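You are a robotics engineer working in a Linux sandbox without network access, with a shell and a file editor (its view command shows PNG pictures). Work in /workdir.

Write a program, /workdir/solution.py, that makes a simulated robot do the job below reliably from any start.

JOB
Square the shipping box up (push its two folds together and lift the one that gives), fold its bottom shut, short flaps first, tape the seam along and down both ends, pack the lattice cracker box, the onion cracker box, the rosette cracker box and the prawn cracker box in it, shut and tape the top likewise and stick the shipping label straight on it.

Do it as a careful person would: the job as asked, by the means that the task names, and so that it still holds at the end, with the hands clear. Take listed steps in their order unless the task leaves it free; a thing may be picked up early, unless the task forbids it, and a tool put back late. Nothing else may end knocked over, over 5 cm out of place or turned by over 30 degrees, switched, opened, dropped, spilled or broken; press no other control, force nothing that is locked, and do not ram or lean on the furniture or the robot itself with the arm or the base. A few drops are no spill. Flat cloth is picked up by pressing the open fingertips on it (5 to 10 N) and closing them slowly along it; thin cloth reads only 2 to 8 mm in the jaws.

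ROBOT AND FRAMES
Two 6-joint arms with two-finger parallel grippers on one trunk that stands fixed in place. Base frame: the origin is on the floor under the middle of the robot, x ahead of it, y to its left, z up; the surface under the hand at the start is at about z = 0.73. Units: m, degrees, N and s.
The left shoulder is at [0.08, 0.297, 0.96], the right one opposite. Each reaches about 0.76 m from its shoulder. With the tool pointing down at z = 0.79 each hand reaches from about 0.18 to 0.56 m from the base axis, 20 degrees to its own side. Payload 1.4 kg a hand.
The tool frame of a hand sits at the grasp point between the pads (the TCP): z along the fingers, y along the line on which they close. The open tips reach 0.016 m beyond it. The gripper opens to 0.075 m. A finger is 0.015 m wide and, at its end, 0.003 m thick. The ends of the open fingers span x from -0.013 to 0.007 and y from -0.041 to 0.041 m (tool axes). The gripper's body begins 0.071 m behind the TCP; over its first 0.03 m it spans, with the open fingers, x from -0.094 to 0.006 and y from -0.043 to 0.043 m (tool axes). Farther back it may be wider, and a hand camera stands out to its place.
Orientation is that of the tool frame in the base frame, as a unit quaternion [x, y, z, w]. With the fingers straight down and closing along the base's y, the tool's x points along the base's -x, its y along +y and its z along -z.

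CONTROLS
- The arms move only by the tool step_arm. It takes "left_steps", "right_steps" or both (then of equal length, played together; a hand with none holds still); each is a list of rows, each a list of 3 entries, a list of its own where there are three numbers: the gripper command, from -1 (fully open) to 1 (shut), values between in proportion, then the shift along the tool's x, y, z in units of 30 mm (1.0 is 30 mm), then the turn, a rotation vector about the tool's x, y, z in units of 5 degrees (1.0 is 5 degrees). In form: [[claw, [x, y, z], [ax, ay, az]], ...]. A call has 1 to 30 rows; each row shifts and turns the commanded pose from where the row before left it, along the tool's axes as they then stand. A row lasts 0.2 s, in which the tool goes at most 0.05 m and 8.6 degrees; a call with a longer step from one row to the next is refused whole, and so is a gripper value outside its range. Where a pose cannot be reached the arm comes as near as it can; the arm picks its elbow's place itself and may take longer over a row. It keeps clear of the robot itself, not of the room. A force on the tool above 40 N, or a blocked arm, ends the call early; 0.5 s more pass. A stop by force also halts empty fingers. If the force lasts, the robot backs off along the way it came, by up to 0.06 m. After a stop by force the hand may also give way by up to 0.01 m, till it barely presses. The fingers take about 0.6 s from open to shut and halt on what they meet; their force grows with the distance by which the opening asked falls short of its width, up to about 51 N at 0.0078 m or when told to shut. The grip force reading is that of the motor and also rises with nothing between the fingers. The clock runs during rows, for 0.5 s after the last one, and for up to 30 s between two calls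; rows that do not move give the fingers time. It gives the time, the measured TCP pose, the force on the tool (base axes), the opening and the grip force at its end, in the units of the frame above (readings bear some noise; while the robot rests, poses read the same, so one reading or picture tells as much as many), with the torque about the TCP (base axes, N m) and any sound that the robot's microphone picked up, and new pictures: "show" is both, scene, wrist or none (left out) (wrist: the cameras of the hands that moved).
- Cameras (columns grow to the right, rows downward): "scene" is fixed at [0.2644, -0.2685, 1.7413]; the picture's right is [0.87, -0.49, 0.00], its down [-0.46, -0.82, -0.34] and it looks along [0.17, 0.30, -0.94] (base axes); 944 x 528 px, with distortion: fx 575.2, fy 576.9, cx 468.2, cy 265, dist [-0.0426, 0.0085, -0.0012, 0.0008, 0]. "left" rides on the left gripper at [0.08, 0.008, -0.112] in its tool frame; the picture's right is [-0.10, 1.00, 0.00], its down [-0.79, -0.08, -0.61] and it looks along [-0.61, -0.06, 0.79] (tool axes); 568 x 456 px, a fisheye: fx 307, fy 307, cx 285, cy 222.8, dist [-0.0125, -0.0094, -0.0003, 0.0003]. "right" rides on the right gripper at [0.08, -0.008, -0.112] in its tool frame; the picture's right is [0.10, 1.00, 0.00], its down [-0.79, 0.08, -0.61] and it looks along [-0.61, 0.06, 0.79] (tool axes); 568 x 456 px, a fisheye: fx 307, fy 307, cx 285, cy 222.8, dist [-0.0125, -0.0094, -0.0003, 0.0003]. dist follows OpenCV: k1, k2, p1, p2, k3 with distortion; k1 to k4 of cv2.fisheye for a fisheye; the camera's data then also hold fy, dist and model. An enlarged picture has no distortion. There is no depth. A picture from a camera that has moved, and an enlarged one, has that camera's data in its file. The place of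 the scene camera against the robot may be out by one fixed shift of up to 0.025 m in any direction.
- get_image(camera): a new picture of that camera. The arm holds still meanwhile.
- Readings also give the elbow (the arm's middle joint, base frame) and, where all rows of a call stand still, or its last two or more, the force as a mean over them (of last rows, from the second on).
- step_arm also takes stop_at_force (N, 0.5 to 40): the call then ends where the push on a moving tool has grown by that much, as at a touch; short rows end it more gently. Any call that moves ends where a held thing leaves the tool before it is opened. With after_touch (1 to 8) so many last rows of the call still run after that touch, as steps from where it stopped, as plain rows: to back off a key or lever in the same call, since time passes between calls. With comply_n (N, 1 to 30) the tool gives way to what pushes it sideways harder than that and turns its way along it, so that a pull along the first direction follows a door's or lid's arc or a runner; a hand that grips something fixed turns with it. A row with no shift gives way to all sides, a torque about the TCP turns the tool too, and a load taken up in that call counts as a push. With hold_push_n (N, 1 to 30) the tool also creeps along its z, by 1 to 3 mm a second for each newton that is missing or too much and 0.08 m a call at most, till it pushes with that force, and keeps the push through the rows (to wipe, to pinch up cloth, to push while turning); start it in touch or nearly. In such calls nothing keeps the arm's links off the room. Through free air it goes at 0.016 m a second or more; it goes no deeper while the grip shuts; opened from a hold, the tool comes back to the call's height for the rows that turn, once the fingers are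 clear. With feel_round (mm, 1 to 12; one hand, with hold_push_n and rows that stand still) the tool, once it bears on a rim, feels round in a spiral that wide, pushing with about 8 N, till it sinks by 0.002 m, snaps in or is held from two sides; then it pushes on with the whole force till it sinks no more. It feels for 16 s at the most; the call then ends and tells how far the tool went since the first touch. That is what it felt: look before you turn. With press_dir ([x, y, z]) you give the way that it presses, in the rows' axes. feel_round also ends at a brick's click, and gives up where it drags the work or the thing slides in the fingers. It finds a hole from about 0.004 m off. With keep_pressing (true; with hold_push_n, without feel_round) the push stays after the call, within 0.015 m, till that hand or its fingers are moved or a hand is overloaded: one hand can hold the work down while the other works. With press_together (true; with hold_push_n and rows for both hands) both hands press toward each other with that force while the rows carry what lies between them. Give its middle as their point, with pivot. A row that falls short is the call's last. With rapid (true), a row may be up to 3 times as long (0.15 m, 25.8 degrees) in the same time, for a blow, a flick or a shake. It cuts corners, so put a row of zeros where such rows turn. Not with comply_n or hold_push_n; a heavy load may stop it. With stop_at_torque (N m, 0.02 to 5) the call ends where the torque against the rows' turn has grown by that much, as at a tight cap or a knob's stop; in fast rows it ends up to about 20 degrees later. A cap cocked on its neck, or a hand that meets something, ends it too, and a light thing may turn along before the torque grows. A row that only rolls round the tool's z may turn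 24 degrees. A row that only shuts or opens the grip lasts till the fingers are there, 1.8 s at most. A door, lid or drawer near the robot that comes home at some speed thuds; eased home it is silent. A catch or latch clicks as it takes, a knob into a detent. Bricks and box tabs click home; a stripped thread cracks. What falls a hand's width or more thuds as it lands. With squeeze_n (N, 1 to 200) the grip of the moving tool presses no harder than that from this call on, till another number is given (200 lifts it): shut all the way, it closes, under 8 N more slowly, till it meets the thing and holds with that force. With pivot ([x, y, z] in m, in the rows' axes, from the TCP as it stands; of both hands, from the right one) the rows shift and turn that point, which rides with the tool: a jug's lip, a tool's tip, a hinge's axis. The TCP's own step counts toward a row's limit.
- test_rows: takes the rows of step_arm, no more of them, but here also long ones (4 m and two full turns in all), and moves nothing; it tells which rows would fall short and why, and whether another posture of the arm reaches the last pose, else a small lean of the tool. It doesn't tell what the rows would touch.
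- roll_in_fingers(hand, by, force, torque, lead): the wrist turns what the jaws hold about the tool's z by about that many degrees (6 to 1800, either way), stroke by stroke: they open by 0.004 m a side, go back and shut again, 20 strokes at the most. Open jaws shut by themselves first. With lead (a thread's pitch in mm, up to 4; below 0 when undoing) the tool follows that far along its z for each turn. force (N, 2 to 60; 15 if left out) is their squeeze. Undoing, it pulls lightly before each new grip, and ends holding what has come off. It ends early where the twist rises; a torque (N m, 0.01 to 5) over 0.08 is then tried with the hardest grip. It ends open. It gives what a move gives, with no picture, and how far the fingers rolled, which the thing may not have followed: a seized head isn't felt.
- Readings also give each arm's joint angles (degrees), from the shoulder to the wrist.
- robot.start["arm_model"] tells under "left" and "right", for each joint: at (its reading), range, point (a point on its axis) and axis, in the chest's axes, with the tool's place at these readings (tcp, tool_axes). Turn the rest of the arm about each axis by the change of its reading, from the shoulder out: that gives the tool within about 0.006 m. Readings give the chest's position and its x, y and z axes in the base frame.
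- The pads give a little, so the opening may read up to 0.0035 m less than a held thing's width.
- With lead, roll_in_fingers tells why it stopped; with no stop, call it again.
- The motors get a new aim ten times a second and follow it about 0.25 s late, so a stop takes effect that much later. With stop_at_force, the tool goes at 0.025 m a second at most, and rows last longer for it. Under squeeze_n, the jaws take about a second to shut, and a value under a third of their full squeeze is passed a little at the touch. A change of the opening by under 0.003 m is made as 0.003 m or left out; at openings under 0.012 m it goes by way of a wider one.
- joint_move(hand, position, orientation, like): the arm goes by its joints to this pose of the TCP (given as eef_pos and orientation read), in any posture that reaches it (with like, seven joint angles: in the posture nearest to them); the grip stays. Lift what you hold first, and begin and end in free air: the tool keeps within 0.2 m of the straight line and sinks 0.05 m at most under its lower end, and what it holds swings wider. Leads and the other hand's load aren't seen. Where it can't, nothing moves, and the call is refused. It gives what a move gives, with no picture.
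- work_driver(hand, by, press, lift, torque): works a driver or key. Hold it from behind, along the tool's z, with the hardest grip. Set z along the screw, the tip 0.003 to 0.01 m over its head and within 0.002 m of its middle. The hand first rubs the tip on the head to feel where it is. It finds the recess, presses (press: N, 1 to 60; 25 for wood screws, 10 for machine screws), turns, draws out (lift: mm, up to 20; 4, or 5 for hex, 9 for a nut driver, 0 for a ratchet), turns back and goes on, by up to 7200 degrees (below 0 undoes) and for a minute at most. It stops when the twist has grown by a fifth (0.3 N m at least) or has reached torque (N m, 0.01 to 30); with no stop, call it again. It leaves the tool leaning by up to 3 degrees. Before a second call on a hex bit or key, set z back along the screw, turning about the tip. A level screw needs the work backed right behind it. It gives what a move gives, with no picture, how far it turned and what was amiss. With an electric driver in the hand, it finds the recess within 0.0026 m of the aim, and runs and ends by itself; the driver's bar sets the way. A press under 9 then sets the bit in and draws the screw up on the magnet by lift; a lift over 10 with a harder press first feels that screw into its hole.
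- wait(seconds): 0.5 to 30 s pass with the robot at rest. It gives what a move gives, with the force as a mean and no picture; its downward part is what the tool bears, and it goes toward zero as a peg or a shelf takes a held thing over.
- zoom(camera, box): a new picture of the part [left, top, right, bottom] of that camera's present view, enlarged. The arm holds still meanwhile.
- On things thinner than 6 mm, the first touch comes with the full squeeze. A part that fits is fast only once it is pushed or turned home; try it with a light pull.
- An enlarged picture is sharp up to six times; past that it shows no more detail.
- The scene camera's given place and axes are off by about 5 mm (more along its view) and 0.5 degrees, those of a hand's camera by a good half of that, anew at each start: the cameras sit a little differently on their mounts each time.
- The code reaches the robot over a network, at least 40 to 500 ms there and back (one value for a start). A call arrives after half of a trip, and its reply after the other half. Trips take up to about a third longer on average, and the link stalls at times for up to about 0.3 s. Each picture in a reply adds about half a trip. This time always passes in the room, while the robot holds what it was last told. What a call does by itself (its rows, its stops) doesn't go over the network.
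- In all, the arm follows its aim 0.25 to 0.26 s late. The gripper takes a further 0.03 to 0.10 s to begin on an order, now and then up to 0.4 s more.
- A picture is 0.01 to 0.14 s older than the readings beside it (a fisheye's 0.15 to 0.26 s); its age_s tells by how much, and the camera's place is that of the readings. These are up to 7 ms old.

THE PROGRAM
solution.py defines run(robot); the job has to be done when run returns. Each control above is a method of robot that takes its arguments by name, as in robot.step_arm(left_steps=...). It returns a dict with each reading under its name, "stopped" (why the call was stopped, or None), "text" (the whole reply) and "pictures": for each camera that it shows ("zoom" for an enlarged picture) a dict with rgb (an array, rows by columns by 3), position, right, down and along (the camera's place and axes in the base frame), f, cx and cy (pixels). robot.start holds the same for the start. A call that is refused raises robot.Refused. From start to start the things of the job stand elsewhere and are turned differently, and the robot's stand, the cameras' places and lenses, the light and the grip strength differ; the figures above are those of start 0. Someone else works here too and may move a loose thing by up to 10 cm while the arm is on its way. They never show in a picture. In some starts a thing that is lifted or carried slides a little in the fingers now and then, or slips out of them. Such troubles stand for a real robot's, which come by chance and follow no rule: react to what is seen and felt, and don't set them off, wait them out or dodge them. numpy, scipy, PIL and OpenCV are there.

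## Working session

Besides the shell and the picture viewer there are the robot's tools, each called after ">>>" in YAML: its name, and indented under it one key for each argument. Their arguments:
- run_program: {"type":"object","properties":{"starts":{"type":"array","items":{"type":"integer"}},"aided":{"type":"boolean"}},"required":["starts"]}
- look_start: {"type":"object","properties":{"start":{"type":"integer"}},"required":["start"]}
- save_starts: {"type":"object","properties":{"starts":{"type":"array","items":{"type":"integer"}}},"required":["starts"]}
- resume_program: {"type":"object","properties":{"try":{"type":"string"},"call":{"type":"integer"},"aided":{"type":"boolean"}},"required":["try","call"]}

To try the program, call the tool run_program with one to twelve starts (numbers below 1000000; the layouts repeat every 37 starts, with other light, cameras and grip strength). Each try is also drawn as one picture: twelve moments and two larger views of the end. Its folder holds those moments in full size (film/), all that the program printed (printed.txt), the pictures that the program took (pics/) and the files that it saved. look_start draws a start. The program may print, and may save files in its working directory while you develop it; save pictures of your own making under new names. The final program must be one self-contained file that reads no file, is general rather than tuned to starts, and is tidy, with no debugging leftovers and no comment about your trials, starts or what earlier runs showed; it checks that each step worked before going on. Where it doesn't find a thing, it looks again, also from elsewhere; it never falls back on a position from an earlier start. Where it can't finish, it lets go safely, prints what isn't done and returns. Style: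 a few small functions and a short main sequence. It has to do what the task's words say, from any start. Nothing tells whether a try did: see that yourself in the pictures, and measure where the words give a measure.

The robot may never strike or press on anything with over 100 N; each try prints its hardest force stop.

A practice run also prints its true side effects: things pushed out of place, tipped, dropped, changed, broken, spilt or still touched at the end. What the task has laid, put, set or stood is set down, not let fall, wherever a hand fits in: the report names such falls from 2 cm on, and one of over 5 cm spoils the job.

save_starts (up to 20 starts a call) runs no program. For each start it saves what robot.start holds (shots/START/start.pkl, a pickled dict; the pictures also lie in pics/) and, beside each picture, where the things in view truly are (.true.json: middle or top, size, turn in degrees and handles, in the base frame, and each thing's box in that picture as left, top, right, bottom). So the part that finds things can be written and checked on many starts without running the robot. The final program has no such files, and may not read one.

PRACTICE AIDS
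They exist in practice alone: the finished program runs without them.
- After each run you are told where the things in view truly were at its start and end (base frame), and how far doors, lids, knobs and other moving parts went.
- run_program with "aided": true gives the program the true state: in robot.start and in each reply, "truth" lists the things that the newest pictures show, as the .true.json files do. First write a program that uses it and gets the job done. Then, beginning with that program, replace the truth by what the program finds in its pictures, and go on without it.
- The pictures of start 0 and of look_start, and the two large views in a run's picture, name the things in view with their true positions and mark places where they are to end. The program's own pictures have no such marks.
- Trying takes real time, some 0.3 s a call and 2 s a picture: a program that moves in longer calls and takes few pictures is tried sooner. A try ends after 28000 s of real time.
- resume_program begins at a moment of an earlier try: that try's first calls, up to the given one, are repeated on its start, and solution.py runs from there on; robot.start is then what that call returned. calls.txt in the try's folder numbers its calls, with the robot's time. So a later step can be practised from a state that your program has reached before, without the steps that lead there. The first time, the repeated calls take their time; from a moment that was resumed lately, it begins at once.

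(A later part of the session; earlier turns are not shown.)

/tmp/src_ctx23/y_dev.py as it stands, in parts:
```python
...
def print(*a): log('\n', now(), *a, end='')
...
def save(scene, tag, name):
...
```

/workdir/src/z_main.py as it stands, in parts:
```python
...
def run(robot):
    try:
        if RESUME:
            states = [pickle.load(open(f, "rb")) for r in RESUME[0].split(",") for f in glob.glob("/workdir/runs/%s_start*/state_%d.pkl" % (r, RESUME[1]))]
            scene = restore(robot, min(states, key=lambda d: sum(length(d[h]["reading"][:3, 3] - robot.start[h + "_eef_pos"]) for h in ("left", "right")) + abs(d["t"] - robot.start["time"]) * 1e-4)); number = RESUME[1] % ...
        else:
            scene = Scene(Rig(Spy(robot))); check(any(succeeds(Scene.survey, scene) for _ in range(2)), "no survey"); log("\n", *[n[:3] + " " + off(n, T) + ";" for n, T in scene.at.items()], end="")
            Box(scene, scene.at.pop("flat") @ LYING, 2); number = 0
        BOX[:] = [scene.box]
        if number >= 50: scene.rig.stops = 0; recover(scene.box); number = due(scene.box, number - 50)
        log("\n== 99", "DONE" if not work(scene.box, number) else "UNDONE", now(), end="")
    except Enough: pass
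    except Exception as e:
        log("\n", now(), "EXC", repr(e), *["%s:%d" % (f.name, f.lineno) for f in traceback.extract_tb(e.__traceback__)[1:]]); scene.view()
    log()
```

```bash
cd /workdir && cat src/f_box.py src/i_flip.py
```

```text
# ---------------------------------------------------------------- the shipping box

FOOTPRINT = grid((-0.11, -0.04, 0.04, 0.11), (-0.08, 0, 0.08), [0])
LEFT, RIGHT, NEAR, FAR = range(4)
BOTTOM_UP, TOP_UP = (dict(upper=np.full(4, angle), lower=np.full(4, 90 - angle)) for angle in (90., 0.))
RESTS = (pose(UPRIGHT * Z), pose(0.844 * Z, spin(1, -90)), pose(0.814 * Z, spin(0, 90)))
FOLDS = ((0, 0, 0, 0), (90, 0, 0, 0), (0, 90, 0, 0), (90, 90, 0, 50), (90, 45, 0, 15), (90, 90, 0, 0), (90, 90, 53, 53),
         (90, 90, 0, 30), (90, 90, 45, 30), (90, 90, 90, 90))


def skew(shear, wall):
    """From the middle of a sheared box to the frame that fits its near (-1) or far (1) wall."""
    return pose(0.081 * wall * (toward(shear) - Y))


def prised(shear):
    """From the frame of the flat box to that of the box that lies there opened a little."""
    return pose((-0.02, 0, 0)) @ LYING @ skew(2, -1) @ skew(shear, 1)


class Station:
    """Some work at the box: the height of its frame, the spot liked for it, the turns allowed and the hands' goals."""

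    def __init__(self, scene, z, liked, turns, goals, outline=FOOTPRINT):
        self.scene, self.z, self.liked, self.turns, self.goals, self.outline = scene, z, liked, np.array(turns), goals, outline

    def rate(self, frames, but=(), least=-10):
        """Scores frames by their room and by how easy the goals are.

        A goal may hold several poses, of which the easiest counts, or several stages of those.
        """
        blocks, score = self.scene.blocks("box", *but), self.scene.room(frames, self.outline, ("box",) + but)
        for arm, goal in self.goals:
            good = score > least
            score[good] = np.minimum(score[good], arm.ease(frames[good, None, None], goal, blocks, 0.04, least=least).min(1).max(1))
        return score

    def best(self, but=(), enough=14):
        """A frame at which the goals are easy, as near to the liked spot as may be, and its score."""
        spots = grid(np.arange(0.26, 0.6, 0.012), np.arange(-0.34, 0.12, 0.012), self.liked[2] + self.turns)
        costs, best = length((spots - self.liked) * [25, 25, 0.12]), (-np.inf, None, None)
        for part in np.array_split(costs.argsort(), 12):
            if enough - costs[part[0]] > best[0]:
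                frames = level(spots[part], self.z)
                score = self.rate(frames, but, max(-15, best[0] + costs[part[0]]))
                best = max(best, *zip(np.minimum(score, enough) - costs[part], frames, score), key=lambda choice: choice[0])
        return best[1:]


class Box:
    """The opened box: the frame of its middle, its shear, and the angles of its upper and lower flaps."""

    def __init__(self, scene, T, shear):
        self.scene, self.rig, self.T, self.shear = scene, scene.rig, T, shear
        self.upper, self.lower = np.zeros((2, 4))
        self.grip, self.taped, self.packed = None, False, []
        scene.box = self

    @property
    def empty(self):
        return self.lower.max() < 45

    @property
    def lying(self):
        return self.T[2, 2] < 0.7

    def wall(self, wall):
        return self.T @ skew(self.shear, wall)

    def faces(self):
        return carton(self.shear, self.upper, self.lower)

    def blocks(self):
        return [(pose(middle, frame(np.cross(a, b), a)), np.array([length(a), length(b), 0.002]))
                for middle, a, b in moved(self.T, self.faces())]

    def fit(self, views, lost, reach, shear, bend):
        """Fits the frame, the shear and the upper flaps to views; returns the share of the outline that shows.

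        If the box is lost, it is sought first, turned by up to that angle.
        """
        if lost:
            spots = grid(*[np.arange(-0.14, 0.14, 0.013) * (1 + lost / 200)] * 2, range(-lost, lost + 1, 8)) + self.T[:3, 3] * [1, 1, 0]
            spot = next(search(views, model((moved(pose(R=self.T[:3, :3]), self.faces()), "card")), self.T[2, 3], spots, 1))
            self.T, reach = level(spot, self.T[2, 3]) @ pose(R=self.T[:3, :3]), 0.02
        near = self.wall(-1)
        fit = Fit(lambda x: moved(nudged(near, x[:6]) @ skew(x[6], 1), carton(x[6], x[7:], self.lower)), ["card"] * 12,
                  np.r_[np.zeros(6), self.shear, self.upper],
                  np.r_[[5 if lost else 1] * 2, 400 * reach, reach, reach, 0.011 if lost else 0.003, shear, np.broadcast_to(bend, 4)], views, reach)
        self.shear, self.upper = fit.x[6], fit.x[7:]
        self.T = nudged(near, fit.x[:6] * [0, 0, 1, 1, 1, 0]) @ skew(self.shear, 1)
        return fit.share

    def lighting(self, views):
        """Scores the taped, empty box by whether it is dark inside or bright on its bottom, as its outline is the same either way up."""
        P = place(self.T, grid(np.linspace(-0.09, 0.09, 12), (-0.06, -0.04, 0.04, 0.06), [LID if self.empty else 0.131]))
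        shades = [shade for view in views if place(inverse(self.T), view.T[:3, 3])[2] > 0.2 for shade in view.shades(P)]
        if len(shades) < 8 or self.packed or not self.taped:
            return 0
        return np.clip(np.median(shades) + 0.7, -0.3, 0.3) * (0.6 if self.empty else -0.6)

    def look(self, reach=0.015, shear=2, bend=5, or_else=(), unlikely=(), searches=(0, 40)):
        """Corrects what is known of the box from pictures, and returns how far it is from where it was.

        or_else and unlikely list other states that it may be in.
        """
        views, before, tried = self.scene.views(self.T[:3, 3]), self.T, []
        for lost in searches:
            for doubt, state in [(0, {})] + [(0.03, state) for state in or_else] + [(0.12, state) for state in unlikely]:
                box = copy.copy(self)
                vars(box).update(state)
                share = box.fit(views, lost, reach, shear, bend)
                area = sum(view.covered(box.blocks(), "card", before[:3, 3]) for view in views)
                tried.append((share + 40 * area + box.lighting(views) - doubt - 0.04 * bool(lost), share, box))
            _, share, box = max(tried, key=lambda trial: trial[0])
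            if share > (0.58 if not lost else 0.33 if self.grip else 0.45):
                vars(self).update(vars(box))
                return length(self.T[:3, 3] - before[:3, 3])
        raise Trouble("the box is not where it should be")

    def locate(self):
        """Finds the box anew, however it has come to lie, and how far its flaps are folded."""
        spots, states = [spot_of(self.T) + (0, 0, turn) for turn in (0, 180)], []
        if self.empty and not self.taped:
            plain = dict(upper=np.zeros(4))
            states += [dict(plain, T=level(spots[0], STANDING), shear=shear) for shear in (15, 42, 70, 90)]
            states += [dict(plain, T=level(spot, FLAT) @ prised(shear), shear=shear) for spot in spots for shear in (2, 25, 50, 80)]
        elif self.taped and not self.packed:
            states += [dict(BOTTOM_UP, T=level(spots[0], STANDING))]
            states += [dict(TOP_UP, T=level(spot, 0) @ rest) for spot in spots for rest in RESTS]
        if not self.lying and self.shear > 52:
            states += [dict(upper=np.array(angles, float)) for angles in FOLDS[::3]]
        self.look(0.02, 8, 8, states, searches=[88])
        if not self.lying and self.shear > 52:
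            self.look(0.015, 4, 12, [dict(upper=np.array(angles, float)) for angles in FOLDS])
        if self.lying and self.shear < 12:
            self.T, self.shear = lengthwise(self.scene.views(self.T[:3, 3]), level(spot_of(self.T), FLAT)) @ LYING, 2

    def take(self, arm, wall, grip):
        """Grips the near or far upper flap; grip gives the hand's pose for its side and the flap's angle."""
        def goal():
            return self.wall(wall) @ grip(arm.side, self.upper[FAR if wall > 0 else NEAR])

        for _ in range(4):
            away = self.way_off(arm, goal())
            self.scene.transit(arm, shifted(goal(), away), 0.06 if self.shear > 55 else 0.04)
            if self.look() > 0.02:
                continue
            self.rig.settle({arm: shifted(goal(), 0.6 * away)}, tries=1)
            self.rig.settle({arm: goal()})
            self.rig.grip(arm, 0, 4, squeeze_n=200)
            if arm.width > 0.001:
                return self.hold(arm, wall)
            self.leave(arm)
        raise Trouble("the %s hand got no grip on the flap" % arm.name)

    def hold(self, arm, wall):
        self.grip = arm, wall, inverse(self.wall(wall)) @ arm.pose

    def bend(self, grip, angle):
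        """Turns the flap that is held to this angle."""
        arm, wall, _ = self.grip
        flap = FAR if wall > 0 else NEAR
        held = arm.pose @ inverse(grip(arm.side, self.upper[flap]))
        for stage in np.linspace(self.upper[flap], angle, int(abs(angle - self.upper[flap]) / 20 + 1.6))[1:]:
            self.rig.settle({arm: grip(arm.side, stage)}, held)
            self.upper[flap] = stage
        self.hold(arm, wall)

    def leave(self, arm):
        self.grip = None if self.grip and self.grip[0] is arm else self.grip
        self.rig.grip(arm, 0.052, 2)
        self.rig.go({arm: shifted(arm.pose, self.way_off(arm, arm.pose))}, speed=0.02)

    def way_off(self, arm, T):
        """The shift that takes open fingers off a flap: back along them as far as the arm can, else out past its edge."""
        ways = np.array([(0.07, 0.035), (0.04, 0.05), (0.015, 0.06), (-0.005, 0.07)]) @ [-T[:3, 2], self.T[:3, 2]]
        return arm.easiest(pose(), shifted(T, ways), self.scene.blocks("box"))[0][:3, 3] - T[:3, 3]

    def carry(self, goal, lift):
        """Takes the box by the flap that is held to a new frame, with its lowest edge lift above the table."""
        arm, wall, grip = self.grip
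        grip, faces = skew(self.shear, wall) @ grip, self.faces()
        corners = (grid([1], (-1, 1), (-1, 1)) @ faces).reshape(-1, 3)
        way = [blend(self.T, goal, share) for share in np.linspace(0, 1, 7)]
        way = [raised(B, TABLE + lift - place(B, corners)[:, 2].min()) for B in way]
        arm.carry(None, 1.2, inverse(grip)[:3, 3])
        for stage in (way[:3], way[3:5], way[5:]):
            self.rig.go({arm: [B @ grip for B in stage]}, learn=0.6, speed=0.015, turn=5)
        arm.carry(None)
        self.rig.settle({arm: goal @ grip}, learn=0.6)
        check(arm.width > 0.001, "the box slipped out of the %s hand" % arm.name)
        self.T = goal


def next_slide(scene, F, goal, outline, points):
    """The best stage on the way from frame F to the goal, and the points at which the hands press for that."""
    rig, blocks = scene.rig, scene.blocks("box")
    way = spot_of(goal) - spot_of(F)
    way[2] = wrapped(way[2])
    steps = np.vstack([way, grid(*[np.arange(-0.12, 0.13, 0.02)] * 2, range(-36, 37, 9))])
    frames = level(spot_of(F) + steps * np.linspace(0, 1, 4)[:, None, None], F[2, 3])
    room = scene.room(frames, outline, ("box",))
    fine = (room.min(0) > min(2, room[0, 0] - 3)) & (np.abs(steps) < (0.15, 0.15, 46)).all(1)
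    for i in np.argsort(length((steps - way) * [1, 1, 0.003]) + ~fine)[:200]:
        P = place(frames[:, i], points)
        easy = [np.minimum(arm.ease(pose(), pressing(arm, P), blocks, 0.02).min(0), 10) for arm in rig.arms]
        score = np.minimum(easy[0][:, None], easy[1]) * ((P[:, :, None, 1] - P[:, None, :, 1]).min(0) > 0.115)
        if score.max() > 4:
            pair = np.unravel_index((score + 15 * length(points[:, None] - points) * (score > 4)).argmax(), score.shape)
            return frames[1:, i], dict(zip(rig.arms, points[list(pair)]))
    raise Trouble("the box cannot be slid to where it is needed")


def slide(box, station, points, lying=pose()):
    """Slides the flat or the closed box, under two pressing hands, to where the work at it is easy."""
    scene, rig = box.scene, box.rig
    goal, best = station.best(enough=12)

    def hands(F, z=0., force=0.):
        return {arm: (raised(pressing(arm, place(F, point)), z), -force * Z) for arm, point in chosen.items()}

    for _ in range(7):
        F = box.T @ inverse(lying)
        if station.rate(F[None])[0] > min(7, best - 3) or apart(F, goal) < 0.018:
            return
        frames, chosen = next_slide(scene, F, goal, station.outline, points)
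        for arm, (T, _) in hands(F, 0.015).items():
            scene.transit(arm, backed(T, 0.03), 0.02)
        if box.look(0.015, 0.1, 0.1) > 0.02:
            continue
        rig.go(hands(box.T @ inverse(lying), 0.015), speed=0.015)
        rig.go(hands(box.T @ inverse(lying), 0, 5), learn=0.6, touching=rig.arms, speed=0.007)
        for F in frames:
            rig.go(hands(F, 0, 5), learn=0.6, touching=rig.arms, speed=0.01)
        box.T = F @ lying
        for _ in range(4):
            box.look(0.025, 0.1, 0.1)
            lack = difference(frames[-1] @ lying, box.T)
            if apart(frames[-1] @ lying, box.T) < 0.01 or length(lack[3:]) > 0.05:
                break
            F = nudged(F, lack)
            rig.go(hands(F, 0, 5), learn=0.3, touching=rig.arms, speed=0.007)
            box.T = nudged(box.T, lack / 2)
        rig.go({arm: [arm.pose, backed(arm.pose, 0.06)] for arm in rig.arms}, speed=0.015)
        box.look(0.02, 0.1, 0.1)


# ---------------------------------------------------------------- squaring up

FLAT_OUTLINE = grid(np.linspace(-0.19, 0.19, 7), np.linspace(-0.13, 0.13, 5), [0])


def opening_station(box):
    (left, right), (x, y, heading) = box.rig.arms, spot_of(box.T)
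    goals = [(left, (at_fold(1, 0.214), 12 * X - 16 * Z)), (right, at_fold(-1, 0.22)), (right, (at_fold(-1, 0.19), -18 * X)),
             (right, shifted(at_fold(-1, 0.06), 0.16 * Z))]
    goals += [(left, prised(25) @ skew(25, 1) @ T) for T in SCOOP]
    return Station(box.scene, FLAT, (x, y, np.clip(wrapped(heading + 90), -20, 15) - 90), range(-42, 43, 6), goals, FLAT_OUTLINE)


def prise(box, first):
    """Pushes the flat box's two folds together and lifts the right one, so that the box stays a little open.

    The right fingertips try heights about the first: too low, the fold does not give; too high, they ride over it.
    """
    scene, rig, (left, right) = box.scene, box.rig, box.rig.arms
    F = box.T @ inverse(LYING)
    pin, pusher = (arm.easiest(F, at_fold(arm.side, 0.217), scene.blocks("box"), 0)[0] for arm in rig.arms)
    scene.transit(left, F @ raised(pin, 0.05), 0)
    scene.transit(right, F @ raised(pusher, 0.05), 0)
    if box.look(0.015, 0.1, 0.1) > 0.02:
        return
    F = box.T @ inverse(LYING)
    rig.settle({left: raised(pin, 0.02), right: raised(pusher, 0.02)}, F)
    rig.go({left: raised(pin, -0.014), right: raised(pusher, -0.014)}, F, speed=0.005)
    pin, pusher = (pose((inverse(F) @ arm.pose)[:3, 3], T[:3, :3]) for arm, T in ((left, pin), (right, pusher)))

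    def push(stages):
        """Stages are the force and the height of the right hand; returns how far that is from where it landed."""
        rig.go({left: [(pin, (2 + 0.4 * force) * X - (6 + 0.4 * force) * Z) for force, _ in stages],
                right: [(shifted(pusher, (x + 0.016 * (force == 0), 0, z)), -force * X) for force, z in stages]}, F, speed=0.01)
        return (inverse(F) @ right.pose - pusher)[[0, 2], 3]

    rig.go({left: [(pin, -6 * Z), (pin, 3 * X - 6 * Z)], right: [raised(pusher, 0.008), shifted(pusher, (-0.075, 0, 0.006))]}, F, speed=0.012)
    x, bias = (inverse(F) @ right.pose - pusher)[[0, 2], 3] - [0, 0.006]
    for height in np.maximum(first + np.array([0, 0.002, -0.002, -0.004, 0.001]), 0.001):
        for _ in range(4):
            reached, z = push([(0, height - bias), (4, height - bias)])
            bias += z - height
            if abs(z - height) < 0.001:
                break
        x = reached
        if x - push([(10, height), (12, height + 0.025), (26, height + 0.03), (24, height + 0.07)])[0] > 0.025:
            arc = [shifted(pusher, (x - 0.162, 0, 0) + 0.162 * toward(angle)[[0, 2, 1]]) for angle in (55, 80, 60, 45, 28)]
            rig.go({left: (pin, 4 * X - 6 * Z), right: [(T, -4 * X) for T in arc[:2]] + arc[2:]}, F, speed=0.015)
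            break
        push([(12, height), (0, height)])
    rig.go({left: [pin, shifted(pin, (-0.02, 0, 0.1))], right: shifted(inverse(F) @ right.pose, (0.03, 0, 0.05))}, F, speed=0.015)
    box.look(0.02, 6, 2, [dict(T=F @ prised(25), shear=25)])


def unfold(box):
    for height in (0.008, 0.0055, 0.003, 0.007, 0.0045):
        slide(box, opening_station(box), grid((-0.15, -0.08, 0.08, 0.15), (-0.08, 0, 0.08), [0.004]), LYING)
        prise(box, height)
        if box.shear > 12:
            return
        box.shear, box.upper, box.T = 2, np.zeros(4), level(spot_of(box.T), FLAT) @ LYING
    raise Trouble("the flat box would not open")


def standing_station(box):
    left = box.rig.left
    goals = [(left, raised(skew(42, 1) @ LIFTING_GRIP, z)) for z in (0, 0.05)] + [(left, skew(42, -1) @ near_grip(42)(1))]
    return Station(box.scene, STANDING, (0.44, -0.08, -70), range(-30, 61, 10), goals, FOOTPRINT @ [X, toward(42), Z])


def stand_up(box):
    """Takes the lying box by the flap on top and stands it on its top flaps."""
    scene, rig, left = box.scene, box.rig, box.rig.left
    grip = LIFTING_GRIP
    goal = standing_station(box).best()[0]
    scene.watch(rig.right, min(goal, box.T, key=lambda T: T[1, 3]))
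    for _ in range(3):
        scene.transit(left, raised(box.wall(1) @ SCOOP[0], 0.05), 0.064)
        if box.look(0.015, 4, 2) < 0.02:
            break
    for T in SCOOP[:2]:
        rig.settle({left: T}, box.wall(1))
    left.jaws = 0
    rig.go({left: SCOOP[2]}, box.wall(1), hold=5, squeeze_n=6)
    rig.go({left: SCOOP[3]}, box.wall(1), speed=0.012)
    rig.grip(left, 0, squeeze_n=200)
    check(left.width > 0.001, "the left hand got no grip on the flap")
    box.shear, box.grip = 42, (left, 1, grip)
    box.T = left.pose @ inverse(skew(42, 1) @ grip)
    box.carry(goal, 0.03)
    box.leave(left)
    box.look(0.02, 10)


def square(box):
    """Bends the walls' creases past square, so that they spring back by little."""
    rig, (left, right), B = box.rig, box.rig.arms, box.wall(-1)
    held, start = inverse(B) @ left.pose, shifted(on_right_wall(box.shear), 0.05 * X)
    lifted = [raised(on_right_wall(shear), 0.025) for shear in (60, 85, 100, 114, 95, 75, 60)]
    box.scene.transit(right, B @ raised(start, 0.025), 0)
    rig.settle({left: raised(held, 0.025)}, B)
    rig.go({right: lifted[:3]}, B, speed=0.015)
    rig.settle({left: raised(held, 0.025), right: lifted[3]}, B)
    rig.go({left: raised(held, 0.025), right: lifted[4:]}, B, speed=0.015)
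    rig.settle({left: raised(held, -0.003), right: shifted(lifted[-1], 0.03 * X)}, B)
    box.shear, box.T = 68, B @ skew(68, 1)
    box.look(0.015, 8)
    check(box.shear > 52, "the box did not stay square")


# ---------------------------------------------------------------- turning over

TURNED = pose((-0.024, 0, UPRIGHT - STANDING))
ON_END = pose((-0.03, 0, -0.017), spin(1, -90))


def turning_station(box):
    goals = [(arm, shifted(clamps(arm.side)[[0, 3, 7]], gap * arm.side * Y)) for arm in box.rig.arms for gap in (-0.015, 0.03)]
    return Station(box.scene, STANDING, (0.42, -0.12, -15), range(-18, 19, 6), goals, grid((-0.17, 0, 0.15), (-0.08, 0, 0.08), [0]))


def roll_over(box):
    """Lifts the box between two fingertips, rolls it over its right end and sets it down on its bottom."""
    scene, rig = box.scene, box.rig
    slide(box, turning_station(box), LID_POINTS)
    ways = {}
    for arm in rig.arms:
        T = clamps(arm.side)
        score = [arm.ease(box.T, goal, scene.blocks("box"), 0, TABLE) for goal in ((T, -9 * arm.side * Y), shifted(T[[0, -1]], 0.03 * arm.side * Y))]
        ways[arm] = T[:, np.vstack(score).min(0).argmax()]

    def hands(stage, gap=0., force=0.):
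        return {arm: (shifted(way[stage], gap * arm.side * Y), -force * arm.side * Y) for arm, way in ways.items()}

    for _ in range(3):
        for arm, (T, _) in hands(0, 0.035).items():
            scene.transit(arm, box.T @ T, 0)
        if box.look(0.015, 1, 1) < 0.02:
            break
    rig.settle(hands(0, 0.015), box.T)
    rig.go(hands(0, 0, 3), box.T, 0.6, touching=rig.arms, speed=0.008)
    for stage in range(8):
        rig.go(hands(stage, 0, 9), box.T, 0.6, touching=rig.arms, speed=0.012, turn=5)
        if length(rig.left.pose[:3, 3] - rig.right.pose[:3, 3]) < 0.17:
            break
    rig.go(hands(stage), box.T, speed=0.01)
    rig.go(hands(stage, 0.035), box.T, speed=0.015)
    others = [dict(BOTTOM_UP, T=box.T), dict(T=box.T @ ON_END)]
    others += [dict(T=level(spot_of(box.T) + (0, 0, turn), 0) @ RESTS[2]) for turn in (0, 180)]
    vars(box).update(TOP_UP, T=box.T @ TURNED)
    for arm in rig.arms:
        scene.watch(arm, box.T)
    box.look(0.03, 1, 2, others)


def turn_over(box):
    """Ends with the box carried by a flap, which also rights it if it lies, to where it is packed."""
    if box.empty:
        roll_over(box)
    check(not box.empty, "the box did not turn over")
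    goal, blocks = packing_station(box).best()[0], box.scene.blocks("box")

    def ease(plan):
        T, arm, wall = plan
        return arm.ease(np.array([blend(T, goal, share) for share in (0, 0.5, 1)]), flap_grip(arm.side, 0, wall), blocks).min()

    box.T, arm, wall = max(itertools.product([box.T] + [box.T @ HALF_TURN] * (not box.packed), box.rig.arms, (-1, 1)), key=ease)
    box.take(arm, wall, lambda side, angle: flap_grip(side, angle, wall))
    box.carry(goal, 0.03 if box.lying else 0.006)
    box.leave(arm)
    box.scene.watch(box.rig.right, goal)
    box.look(0.02, 1)
```

```bash
cd /workdir && cat src/g_fold.py src/h_tape.py
```

```text
# ---------------------------------------------------------------- folding

BEFORE_PUSH = level((-0.005, -0.018, -4), 0)
LID_POINTS = grid((-0.085, 0, 0.085), (-0.06, 0.06), [LID - 0.002])


def short_flap_station(box, first):
    """The short flaps are folded beginning with the arm first."""
    second = box.rig.other(first)
    goals = [(second, near_grip(40 if first.side < 0 else 90)(second.side)), (first, end_grip(first.side))] + [(box.rig.left, end_grip(1, angle)) for angle in (0, 58)]
    for arm in box.rig.arms:
        goals += [(arm, on_short_flap(arm.side, 0)), (arm, (on_short_flap(arm.side, 60), 4 * arm.side * X - 6 * Z))]
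    goals += [(arm, (on_short_flap(arm.side, 165), -4 * arm.side * X)) for arm in box.rig.arms if arm.side > 0 or arm is first]
    z = STANDING if first.side < 0 else UPRIGHT
    return Station(box.scene, z, (0.45, -0.08, -85), range(-21, 22, 7), goals)


def bend_short_flap(box, arm, aside):
    """Bends a short flap far down into the box, so that it springs back to level; returns whether it did.

    The push is made aside, by the wall that is held, since it would otherwise shear the box and jam the flap.
    """
    rig, (other, wall, _), side = box.rig, box.grip, arm.side
    B, e, this = box.wall(wall), side * X, np.arange(4) == (LEFT if side > 0 else RIGHT)
    held = inverse(B) @ other.pose

    def on(angle):
        return on_short_flap(side, angle, aside)

    def push(angle, tries):
        force = np.interp(angle, (0, 20, 60, 80), (1, 4, 4, 2)) * spin(1, side * angle) @ e
        give = np.interp(angle, (0, 22, 45, 70), (0, 0.008, 0.008, 0)) * e
        rig.settle({arm: (shifted(on(angle), give), force), other: (held, -force * X)}, B, tries, slack=0.025)

    def following(angle):
        return shifted(on(angle), (inverse(B) @ other.pose - held)[:3, 3] * [1, 1, 0])

    def beyond(angle):
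        return (inverse(B) @ arm.pose - following(angle))[:3, 3] @ e

    def bent(angle):
        return dict(upper=np.where(this, angle, box.upper))

    def look(angle, or_else):
        vars(box).update(bent(angle), shear=89, T=B)
        box.look(0.012, 5, np.where(this, 15, 4), [or_else])

    def back_off():
        rig.go({arm: [arm.pose, B @ shifted(on(0), -0.07 * e)], other: B @ held}, speed=0.015)
        vars(box).update(bent(5), shear=72 if box.empty else 90)
        box.T = B @ skew(box.shear, -wall)
        box.look(0.015, 8)
        return False

    box.scene.transit(arm, B @ shifted(on(0), -(0.035 + 0.12 * toward(box.shear)[0]) * e), 0.062)
    rig.go({arm: shifted(on(0), -0.02 * e)}, B, speed=0.012)
    for angle in (0, 12, 22, 32):
        push(angle, 2)
    look(28, dict(bent(13), shear=107, T=B @ skew(107, -wall)))
    if box.shear > 99 and box.empty:
        return back_off()
    for angle, tries in ((45, 3), (60, 1), (80, 1)):
        push(angle, tries)
    if beyond(80) < -0.025:
        return back_off()
    rig.go({arm: [on(110), (on(140), -2 * e), (on(166), -4 * e)], other: [held, (held, 2 * e), (held, 4 * e)]}, B, speed=0.012)
    for _ in range(5):
        if beyond(166) > 0.002:
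            rig.go({arm: (following(166), -4 * e), other: (held, 4 * e)}, B, 1, 0.03)
    rig.go({arm: [on(140), on(110), on(80), on(50), shifted(on(30), -0.03 * e + 0.025 * Z)], other: held}, B, speed=0.02)
    look(90, bent(150))
    box.upper = np.minimum(box.upper, 90)
    return box.upper[this] > 70


def fold_short_flap(box, arm, asides):
    done = box.upper[LEFT if arm.side > 0 else RIGHT] > 78
    check(done or any(bend_short_flap(box, arm, aside) for aside in asides), "a short flap would not stay down")


def trap_short_flap(box):
    """Holds the right flap down on the load while the far flap swings over it."""
    rig, (left, right), B = box.rig, box.rig.arms, box.T
    held = inverse(B) @ left.pose @ inverse(end_grip(1))
    box.scene.transit(right, B @ shifted(holding_short_flap(0), 0.04 * X), 0)
    for angle in (0, 15, 30, 45, 60, 80, 97):
        rig.settle({right: holding_short_flap(angle), left: held @ end_grip(1)}, B)
    for angle in (20, 40, 60):
        rig.settle({right: holding_short_flap(97), left: held @ end_grip(1, angle)}, B)
    rig.go({right: [holding_short_flap(80), holding_short_flap(50), shifted(holding_short_flap(30), (0.05, 0, 0.01))]}, B, speed=0.015)
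    box.upper[[RIGHT, FAR]] = 86, 58


def fold_short_flaps(box):
    """Each short flap is pushed against a hold on the long flap that keeps the box square."""
    empty = box.empty
    first, second = box.rig.arms[::-1] if empty else box.rig.arms
    grip = near_grip(box.shear)
    box.take(second, -1, grip)
    box.bend(grip, -8)
    goal = short_flap_station(box, first).best()[0]
    box.scene.watch(first, goal)
    box.carry(goal @ skew(box.shear, 1), 0.025 if box.shear < 60 else 0.006)
    box.look()
    if box.shear < 60:
        square(box)
    fold_short_flap(box, first, (-0.033, -0.038, -0.028) if empty else (-0.022,) * 3)
    box.take(first, 1, end_grip)
    box.leave(second)
    box.bend(end_grip, 0)
    if empty:
        fold_short_flap(box, second, (0, 0, 0))
        box.take(second, 1, end_grip)
        box.leave(first)
        box.bend(end_grip, 58)
    else:
        trap_short_flap(box)
    box.look()
    check(box.upper[[LEFT, RIGHT]].min() > 75 and box.upper[FAR] > 40, "the short flaps are not under the far flap")
    box.hold(box.rig.left, 1)


def taping_station(box, z):
    left, right = box.rig.arms
    gunner = holding(copy.copy(right), "gun", TAPING_GRIP)
    goals = [(left, BEFORE_PUSH @ end_grip(1, 58)), (left, end_grip(1, 28)), (right, BEFORE_PUSH @ on_near_flap(0)),
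             (right, (on_near_flap(90), -11 * Z)), (left, on_far_flap(15, 0.06)), (left, (on_far_flap(88, 0.044), -10 * Z)),
             (left, (on_lid(0), -14 * Z))]
    goals += [(gunner, (rolling(x, height, tilt) @ TAPING_GRIP, np.array(force))) for x, height, tilt, force in (
        (0.145, -0.055, LEAD, (0, 0, 0)), (0.145, 0.03, LEAD, (0, 0, 0)), (0, 0.012, 0, (0, 0, -7)), (-0.09, 0.012, 50, (0, 0, -5)),
        (-0.15, -0.055, 50, (0, 0, 0)), (-0.125, -0.055, 32, (4, 0, 0)))]
    goals += [] if z == STANDING else [(left, laying(1)[:, None]), (right, on_label(0.025, 0))]
    return Station(box.scene, z, (0.47, -0.12, -40), range(-24, 19, 6), goals)


def lift_off(box, arm, away):
    """Takes a pressing hand off the lid: first its force, then straight up, then away."""
    T = inverse(box.T) @ arm.pose
    box.rig.go({arm: [T, raised(T, 0.03), shifted(T, away)]}, box.T, speed=0.015)


def press_seam(box, stages):
    """Brings the left hand's two fingers down on the long flaps; a stage is the far flap's angle and the jaws' width."""
    rig, left, B = box.rig, box.rig.left, box.T
    box.scene.transit(left, B @ raised(on_far_flap(*stages[0]), 0.045), stages[0][1])
    for angle, width in (*stages, (80, 0.044)):
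        left.jaws = width
        rig.settle({left: on_far_flap(angle, width)}, B, slack=0.027)
    rig.settle({left: (on_far_flap(88, 0.044), -10 * Z)}, B, learn=0.5, touching=[left])
    box.upper = np.full(4, 90.)


def fold_near_flap(box, goal):
    """Turns the box by its far flap and folds the near flap, which pushes the box on a little."""
    scene, rig, (left, right) = box.scene, box.rig, box.rig.arms
    if not box.grip:
        box.take(left, 1, end_grip)
        box.bend(end_grip, 58)
    scene.watch(right, goal)
    box.carry(goal @ BEFORE_PUSH, 0.003)
    box.look()
    B, rest = box.T, np.clip(box.upper[NEAR], 0, 60)
    held = inverse(B) @ left.pose @ inverse(end_grip(1, 58))
    scene.transit(right, B @ shifted(on_near_flap(rest), -0.035 * spin(0, -rest) @ Y), 0.06)
    for near in [rest] + [angle for angle in (15, 28, 42, 56, 72, 88) if angle > rest + 6]:
        far, force = np.interp(near, (15, 28, 56), (58, 52, 28)), min(7, (near - rest) / 2) * spin(0, -near) @ Y
        give = 0.013 * min(1, (near - rest) / 28, max(72 - near, 0) / 30) * Y
        rig.settle({right: (shifted(on_near_flap(near), give), force), left: (held @ end_grip(1, far), -force[1] * Y)}, B, 4, 0.004, slack=0.03)
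        check(left.width > 0.001, "the far flap slipped out of the left hand")
    rig.settle({right: (on_near_flap(90), -11 * Z)}, B, learn=0.7, touching=[right])
    box.leave(left)
    box.upper[[NEAR, FAR]] = 88, 27
    shift = box.look(bend=(2, 2, 8, 8), unlikely=[dict(upper=np.array([90, 90, 5, 30.]))])
    check(box.upper[NEAR] > 70 and shift < 0.055, "the near flap did not go down")


def fold_long_flaps(box):
    """Ends with the left hand pressing on both; they may be held down already by a piece of tape."""
    station = taping_station(box, STANDING if box.empty else UPRIGHT)
    if box.upper.min() > 80:
        slide(box, station, LID_POINTS)
        press_seam(box, [(64, 0.044)])
    else:
        fold_near_flap(box, station.best()[0])
        press_seam(box, ((15, 0.06), (32, 0.06), (48, 0.05), (64, 0.044)))
        lift_off(box, box.rig.right, (0, -0.06, 0.07))
    box.look(bend=(1, 1, 8, 8), unlikely=[dict(upper=np.array([90, 90, 45, 90.]))])
    check(box.upper.min() > 80, "the long flaps are not held down")


# ---------------------------------------------------------------- taping

class Strip:
    """One strip of tape, rolled up the right end, along the seam and down the left end.

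    x and z are where the roller is, with heights counted from the lid as the roller feels it, and y is where it finds the seam.
    """

    def __init__(self, box):
        self.box, self.rig, self.B, (self.left, self.right) = box, box.rig, box.T, box.rig.arms
        lean = np.clip(difference(TAPING_GRIP, self.right.grip)[1], -3, 3)
        self.grip = pose(ROLLER, spin(1, lean)) @ pose(-ROLLER) @ self.right.grip
        self.x = self.y = self.z = 0.

    def roll(self, x, z, tilt, push=(0, 0, 0), y=0., learn=0.5, speed=0.015, lid=None):
        """Moves the roller, and the left hand if it has a goal on the lid."""
        goals = {self.right: (rolling(x, z, tilt, self.y + y) @ self.grip, np.array(push)), **({self.left: lid} if lid else {})}
        self.rig.go(goals, self.B, learn, touching=[arm for arm in goals if goals[arm][1].any()], speed=speed)
        self.x, _, self.z = place(inverse(self.B) @ self.right.pose, self.right.tip) - LID * Z

    def hover(self, x, z, tilt, y=0.):
        self.rig.settle({self.right: rolling(x, z, tilt, self.y + y) @ self.grip}, self.B, 4, 0.004, 0.7, 0.015)

    def lay(self, way, push, lid=None):
        """Rolls along a way until the tape is heard to run; if it is not, the roller is off the seam and tries either side."""
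        self.rig.heard = ""
        for y in (0, 0.011, -0.011, 0.02, -0.02):
            for x, z, tilt in way + way[-1:] * (1 + (y != 0)):
                self.roll(x, z, tilt, push, y, lid=lid)
                if "rip" in self.rig.heard:
                    self.y += 0.8 * y
                    return
        raise Trouble("the tape does not run")

    def up_right_end(self):
        self.hover(0.085, 0.025, LEAD, -0.055)
        self.roll(0.085, 0.008, LEAD, -4 * Z, -0.055, speed=0.006)
        self.B = raised(self.B, self.z - 0.012)
        self.roll(0.1, 0.03, LEAD, y=-0.04)
        self.hover(0.14, 0.02, LEAD)
        self.hover(0.14, -0.048, LEAD)
        self.lay([(0.122, -0.054, LEAD), (0.122, -0.04, LEAD)], -4.5 * X)
        self.roll(0.122, -0.027, LEAD, -4.5 * X)
        if self.z < -0.02:
            self.lay([(0.122, -0.008, LEAD)], -4.5 * X)
        edge = self.x
        self.roll(edge + 0.016, -0.01, LEAD)
        self.roll(edge + 0.016, 0.024, LEAD)
        self.hover(edge - 0.021, 0.022, LEAD)
        self.lay([(edge - 0.021, 0.012, 0), (edge - 0.038, 0.012, 0)], -7 * Z)

    def along_seam(self):
        """The left hand gives up the seam once the tape holds it, and then keeps the box from sliding."""
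        box, rig, left = self.box, self.rig, self.left
        for x in (0.06, 0.037, 0.012):
            self.lay([(x, 0.012, 0)], -7 * Z)
        lift_off(box, left, (-0.04, 0.08, 0.06))
        box.scene.transit(left, box.T @ backed(on_lid(0.04), 0.03), 0)
        for x, tilt in ((-0.015, 15), (-0.045, 32), (-0.075, 48)):
            self.lay([(x, 0.012, tilt)], -7 * Z)
        rig.settle({left: on_lid(0.025)}, box.T)
        rig.go({left: (on_lid(0.002), -14 * Z)}, box.T, 0.5, touching=[left], speed=0.008)
        self.roll(-0.09, 0.012, 50, -6 * Z)
        self.B = raised(self.B, self.z - 0.012)
        for x in np.arange(-0.1, -0.16, -0.01):
            self.roll(x, 0.012, 50, -6 * Z, learn=0.2)
            if self.z < 0.004:
                break
        self.hover(self.x - 0.008, -0.012, 50)

    def down_left_end(self):
        """Ends by tipping the gun until its blade parts the tape."""
        lid = (on_lid(0.002), -14 * Z - 3 * X)
        self.roll(self.x + 0.012, -0.012, 50, 4.5 * X, lid=lid)
        if self.z > -0.02:
            self.lay([(self.x, -0.031, 50)], 4.5 * X, lid)
        self.rig.heard = ""
        for z in (-0.047, -0.056):
            if "rip" not in self.rig.heard:
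                self.roll(self.x, z, 50, 4.5 * X, lid=lid)
        for tilt in (42, 33, 25):
            if "snap" not in self.rig.heard.split("rip")[-1]:
                self.roll(self.x, -0.05, tilt, 4 * X)
        self.roll(self.x - 0.035, -0.05, 35, lid=(on_lid(0.002), -8 * Z))


def take_gun(box):
    """Takes the gun up and brings it over the box; one that sits badly in the hand is set down and taken anew."""
    scene, right = box.scene, box.rig.right
    for _ in range(8):
        if readiness(scene, "gun")[1] < 3:
            clear_away(scene, "gun")
        elif take(scene, right, "gun", GUN_GRIP):
            regard_gun(scene)
            scene.transit(right, box.T @ rolling(0.1, 0.06, LEAD, -0.05) @ TAPING_GRIP, speed=0.025)
            if still_held(scene, right, "gun"):
                if regard_gun(scene) and apart(right.grip, TAPING_GRIP) < 0.035:
                    return
                put(scene, right, "gun", scene.aside["gun"])
    raise Trouble("the tape gun could not be taken up")


def tape_seam(box):
    """Lays a strip on the seam that the left hand holds shut."""
    scene, rig, (left, right) = box.scene, box.rig, box.rig.arms
    take_gun(box)
    strip = Strip(box)
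    try:
        strip.up_right_end()
        strip.along_seam()
        strip.down_left_end()
    finally:
        T = shifted(inverse(box.T) @ right.pose, 0.015 * np.sign(strip.x) * (strip.z < 0) * X)
        rig.go({right: [T, raised(T, 0.05 - strip.z)]}, box.T, speed=0.015)
    lift_off(box, left, (-0.03, 0.03, 0.05))
    scene.watch(left, box.T)
    put(scene, right, "gun", scene.aside["gun"])
    scene.watch(right, box.T)
    box.look(0.03, 1, 3, unlikely=[dict(upper=np.array([90, 90, 53, 53.]))])
    check(box.upper.min() > 80, "the tape does not hold the seam")
    box.taped = True
```

```bash
cd /workdir && ls runs/135_start125/film | head -20 && ls pics | head -40 && cat /tmp/h2.py | head -40
```

```text
00_0s.png
01_140s.png
02_359s.png
03_548s.png
04_741s.png
05_859s.png
06_1048s.png
07_1157s.png
08_1362s.png
09_1409s.png
10_1486s.png
11_1494s.png
a.png
b.png
m1.png
m2.png
m3.png
import os,sys,glob,json,pickle,time; os.chdir('/tmp')
from PIL import Image
exec(''.join(open(f).read() for f in sorted(glob.glob('/workdir/src/[a-x]_*.py'))))
np.set_printoptions(precision=3,suppress=True,linewidth=200)
def tile(ims,cols,w,out='/workdir/pics/a.png'):
    ims=[cv2.resize(i,(w,int(i.shape[0]*w/i.shape[1])),interpolation=cv2.INTER_AREA) for i in ims]; h=max(i.shape[0] for i in ims); o=np.zeros((h*-(-len(ims)//cols),w*cols,3),np.uint8)
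    for k,i in enumerate(ims): o[k//cols*h:k//cols*h+len(i),k%cols*w:k%cols*w+w]=i
    Image.fromarray(o).save(out)
def loadpic(f):
    p=json.load(open(f[:-4]+'.json')); p['rgb']=np.array(Image.open(f).convert('RGB')); p['dist']=np.array(p.get('dist',[0]*5)); return p
def draw(view,fits=(),r=1):
    im=np.ascontiguousarray(view.picture['rgb']).copy(); im[view.free<0.5]=im[view.free<0.5]//2+np.array([0,0,60],np.uint8)
    for f in fits:
        for e in f.edges():
            if e.view is view:
                for (u,v),o in zip(e.uv,e.outline): cv2.circle(im,(int(round(u)),int(round(v))),r,(255,0,0) if o else (0,255,255),-1)
    return im
class Fake:
    class Refused(Exception): pass
    def __init__(s,n): s.start=pickle.load(open(f'/workdir/shots/{n}/start.pkl','rb'))
    def get_image(s,camera): return s.start
    def step_arm(s,**k):
        for h in('left','right'):
            if h+'_steps' in k:
                T=pose(s.start[h+'_eef_pos'],Rotation.from_quat(s.start[h+'_orientation']).as_matrix())
                for g,d,w in k[h+'_steps']: T=T@pose(np.array(d)*0.03,Rotation.from_rotvec(np.array(w)*5,degrees=True).as_matrix())
                s.start[h+'_eef_pos']=T[:3,3]; s.start[h+'_orientation']=Rotation.from_matrix(T[:3,:3]).as_quat(); s.start[h+'_grip_width']=(1-g)*0.0375
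        return s.start
HS={}
def hashed(d):
    if d not in HS: HS[d]={int(np.array(Image.open(g).convert('RGB'))[::7,::7].sum()):g for g in glob.glob(d+'/pics/*.png')}
    return HS[d]
def undump(d,views):
    out=[]
    for T,spread,free,(n,name,tone) in views:
        f=hashed(d)[n]
        v=View(loadpic(f),T,(1,1),tone); v.spread=spread; v.free=np.unpackbits(free)[:v.free.size].reshape(v.free.shape).astype(np.float32); v.file=f; out.append(v)
    return out
```

```bash
cd /workdir && cat > /tmp/e1.py <<'E'
import sys,glob,cv2,numpy as np,json
from PIL import Image
# e1.py RUN: crops of the box in the last film frame of each start
ims=[]
for d in sorted(glob.glob('/workdir/runs/%s_start*'%sys.argv[1])):
    fs=sorted(glob.glob(d+'/film/*.png'))
    if not fs: continue
    im=np.array(Image.open(fs[-1]).convert('RGB')); h,w=im.shape[:2]
    c=im[int(h*.2):int(h*.85),int(w*.32):int(w*.72)].copy(); c=cv2.resize(c,(380,345),interpolation=cv2.INTER_CUBIC)
    cv2.putText(c,d.split('start')[-1],(5,20),0,0.7,(255,255,0),2); ims.append(c)
cols=4; o=np.zeros((345*-(-len(ims)//cols),380*cols,3),np.uint8)
for k,i in enumerate(ims): o[k//cols*345:k//cols*345+345,k%cols*380:k%cols*380+380]=i
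Image.fromarray(o).save('/workdir/pics/a.png')
E
python3 /tmp/e1.py 135
```

```text
(no output)
```

View /workdir/pics/a.png

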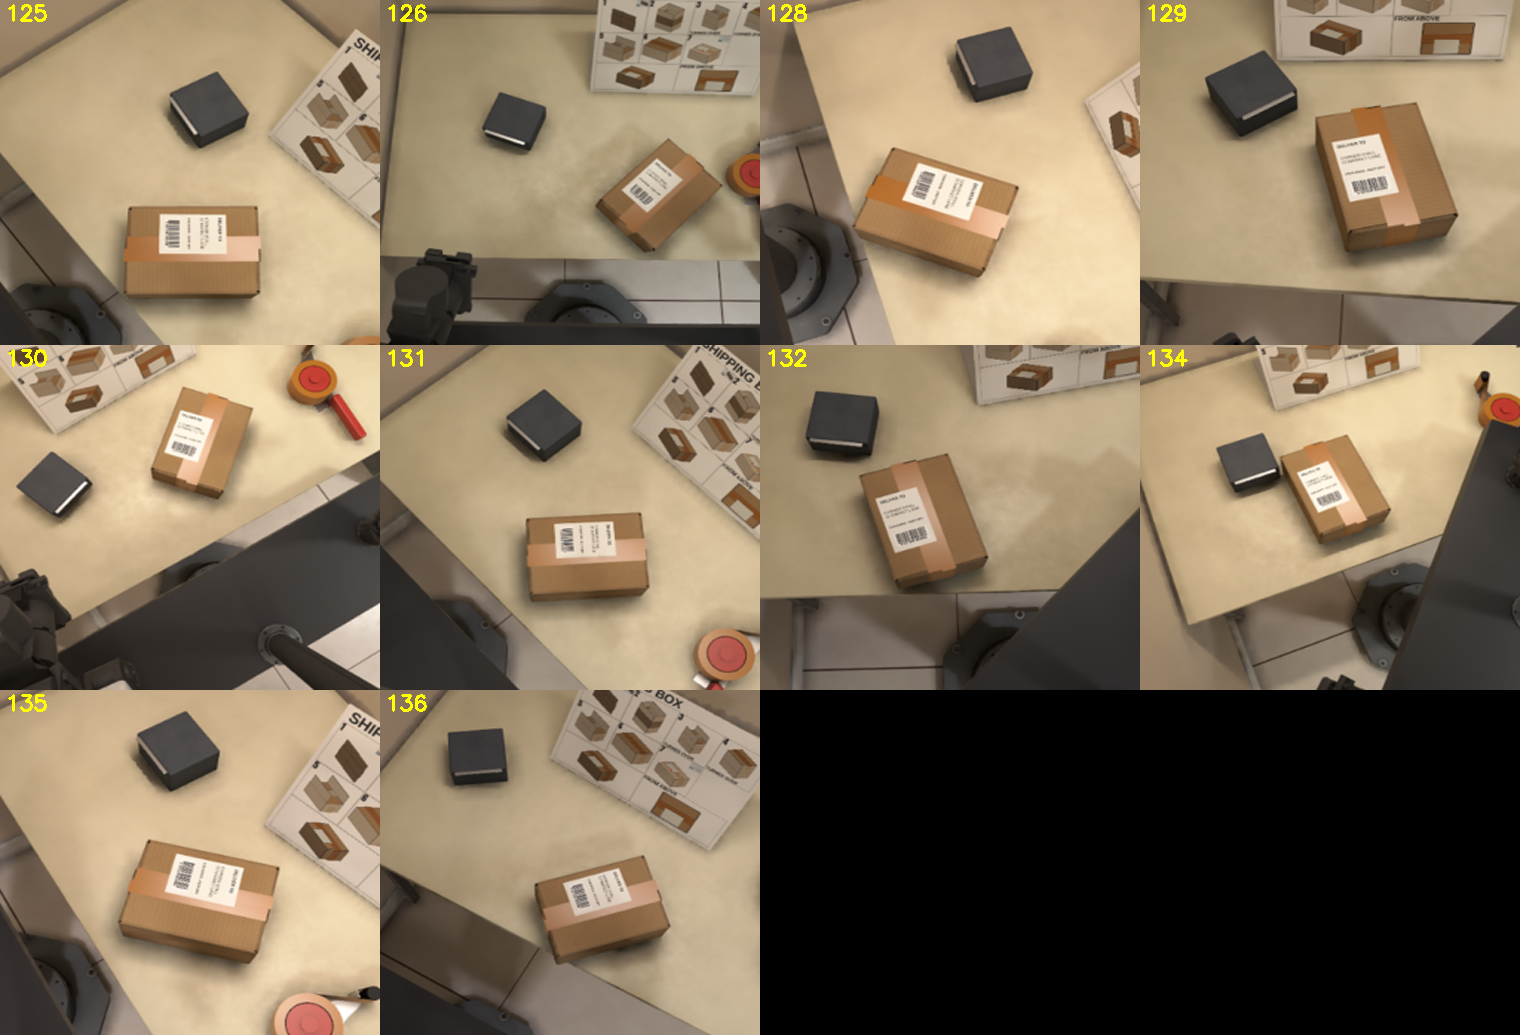

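```bash
cd /workdir && python3 - <<'E'
import glob,cv2,numpy as np
from PIL import Image
fs=sorted(glob.glob('runs/135_start132/pics/*right*.png'))
print(len(fs),fs[-3:])
a=np.array(Image.open(sorted(glob.glob('runs/135_start126/film/*.png'))[-1]).convert('RGB'))
print(a.shape)
c=cv2.resize(a[90:220,500:740],(1200,650),interpolation=cv2.INTER_CUBIC)
Image.fromarray(c).save('pics/a.png')
E
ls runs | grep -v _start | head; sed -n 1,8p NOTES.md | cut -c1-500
```

```text
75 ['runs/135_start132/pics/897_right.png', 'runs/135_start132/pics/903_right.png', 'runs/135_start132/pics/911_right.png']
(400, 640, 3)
```

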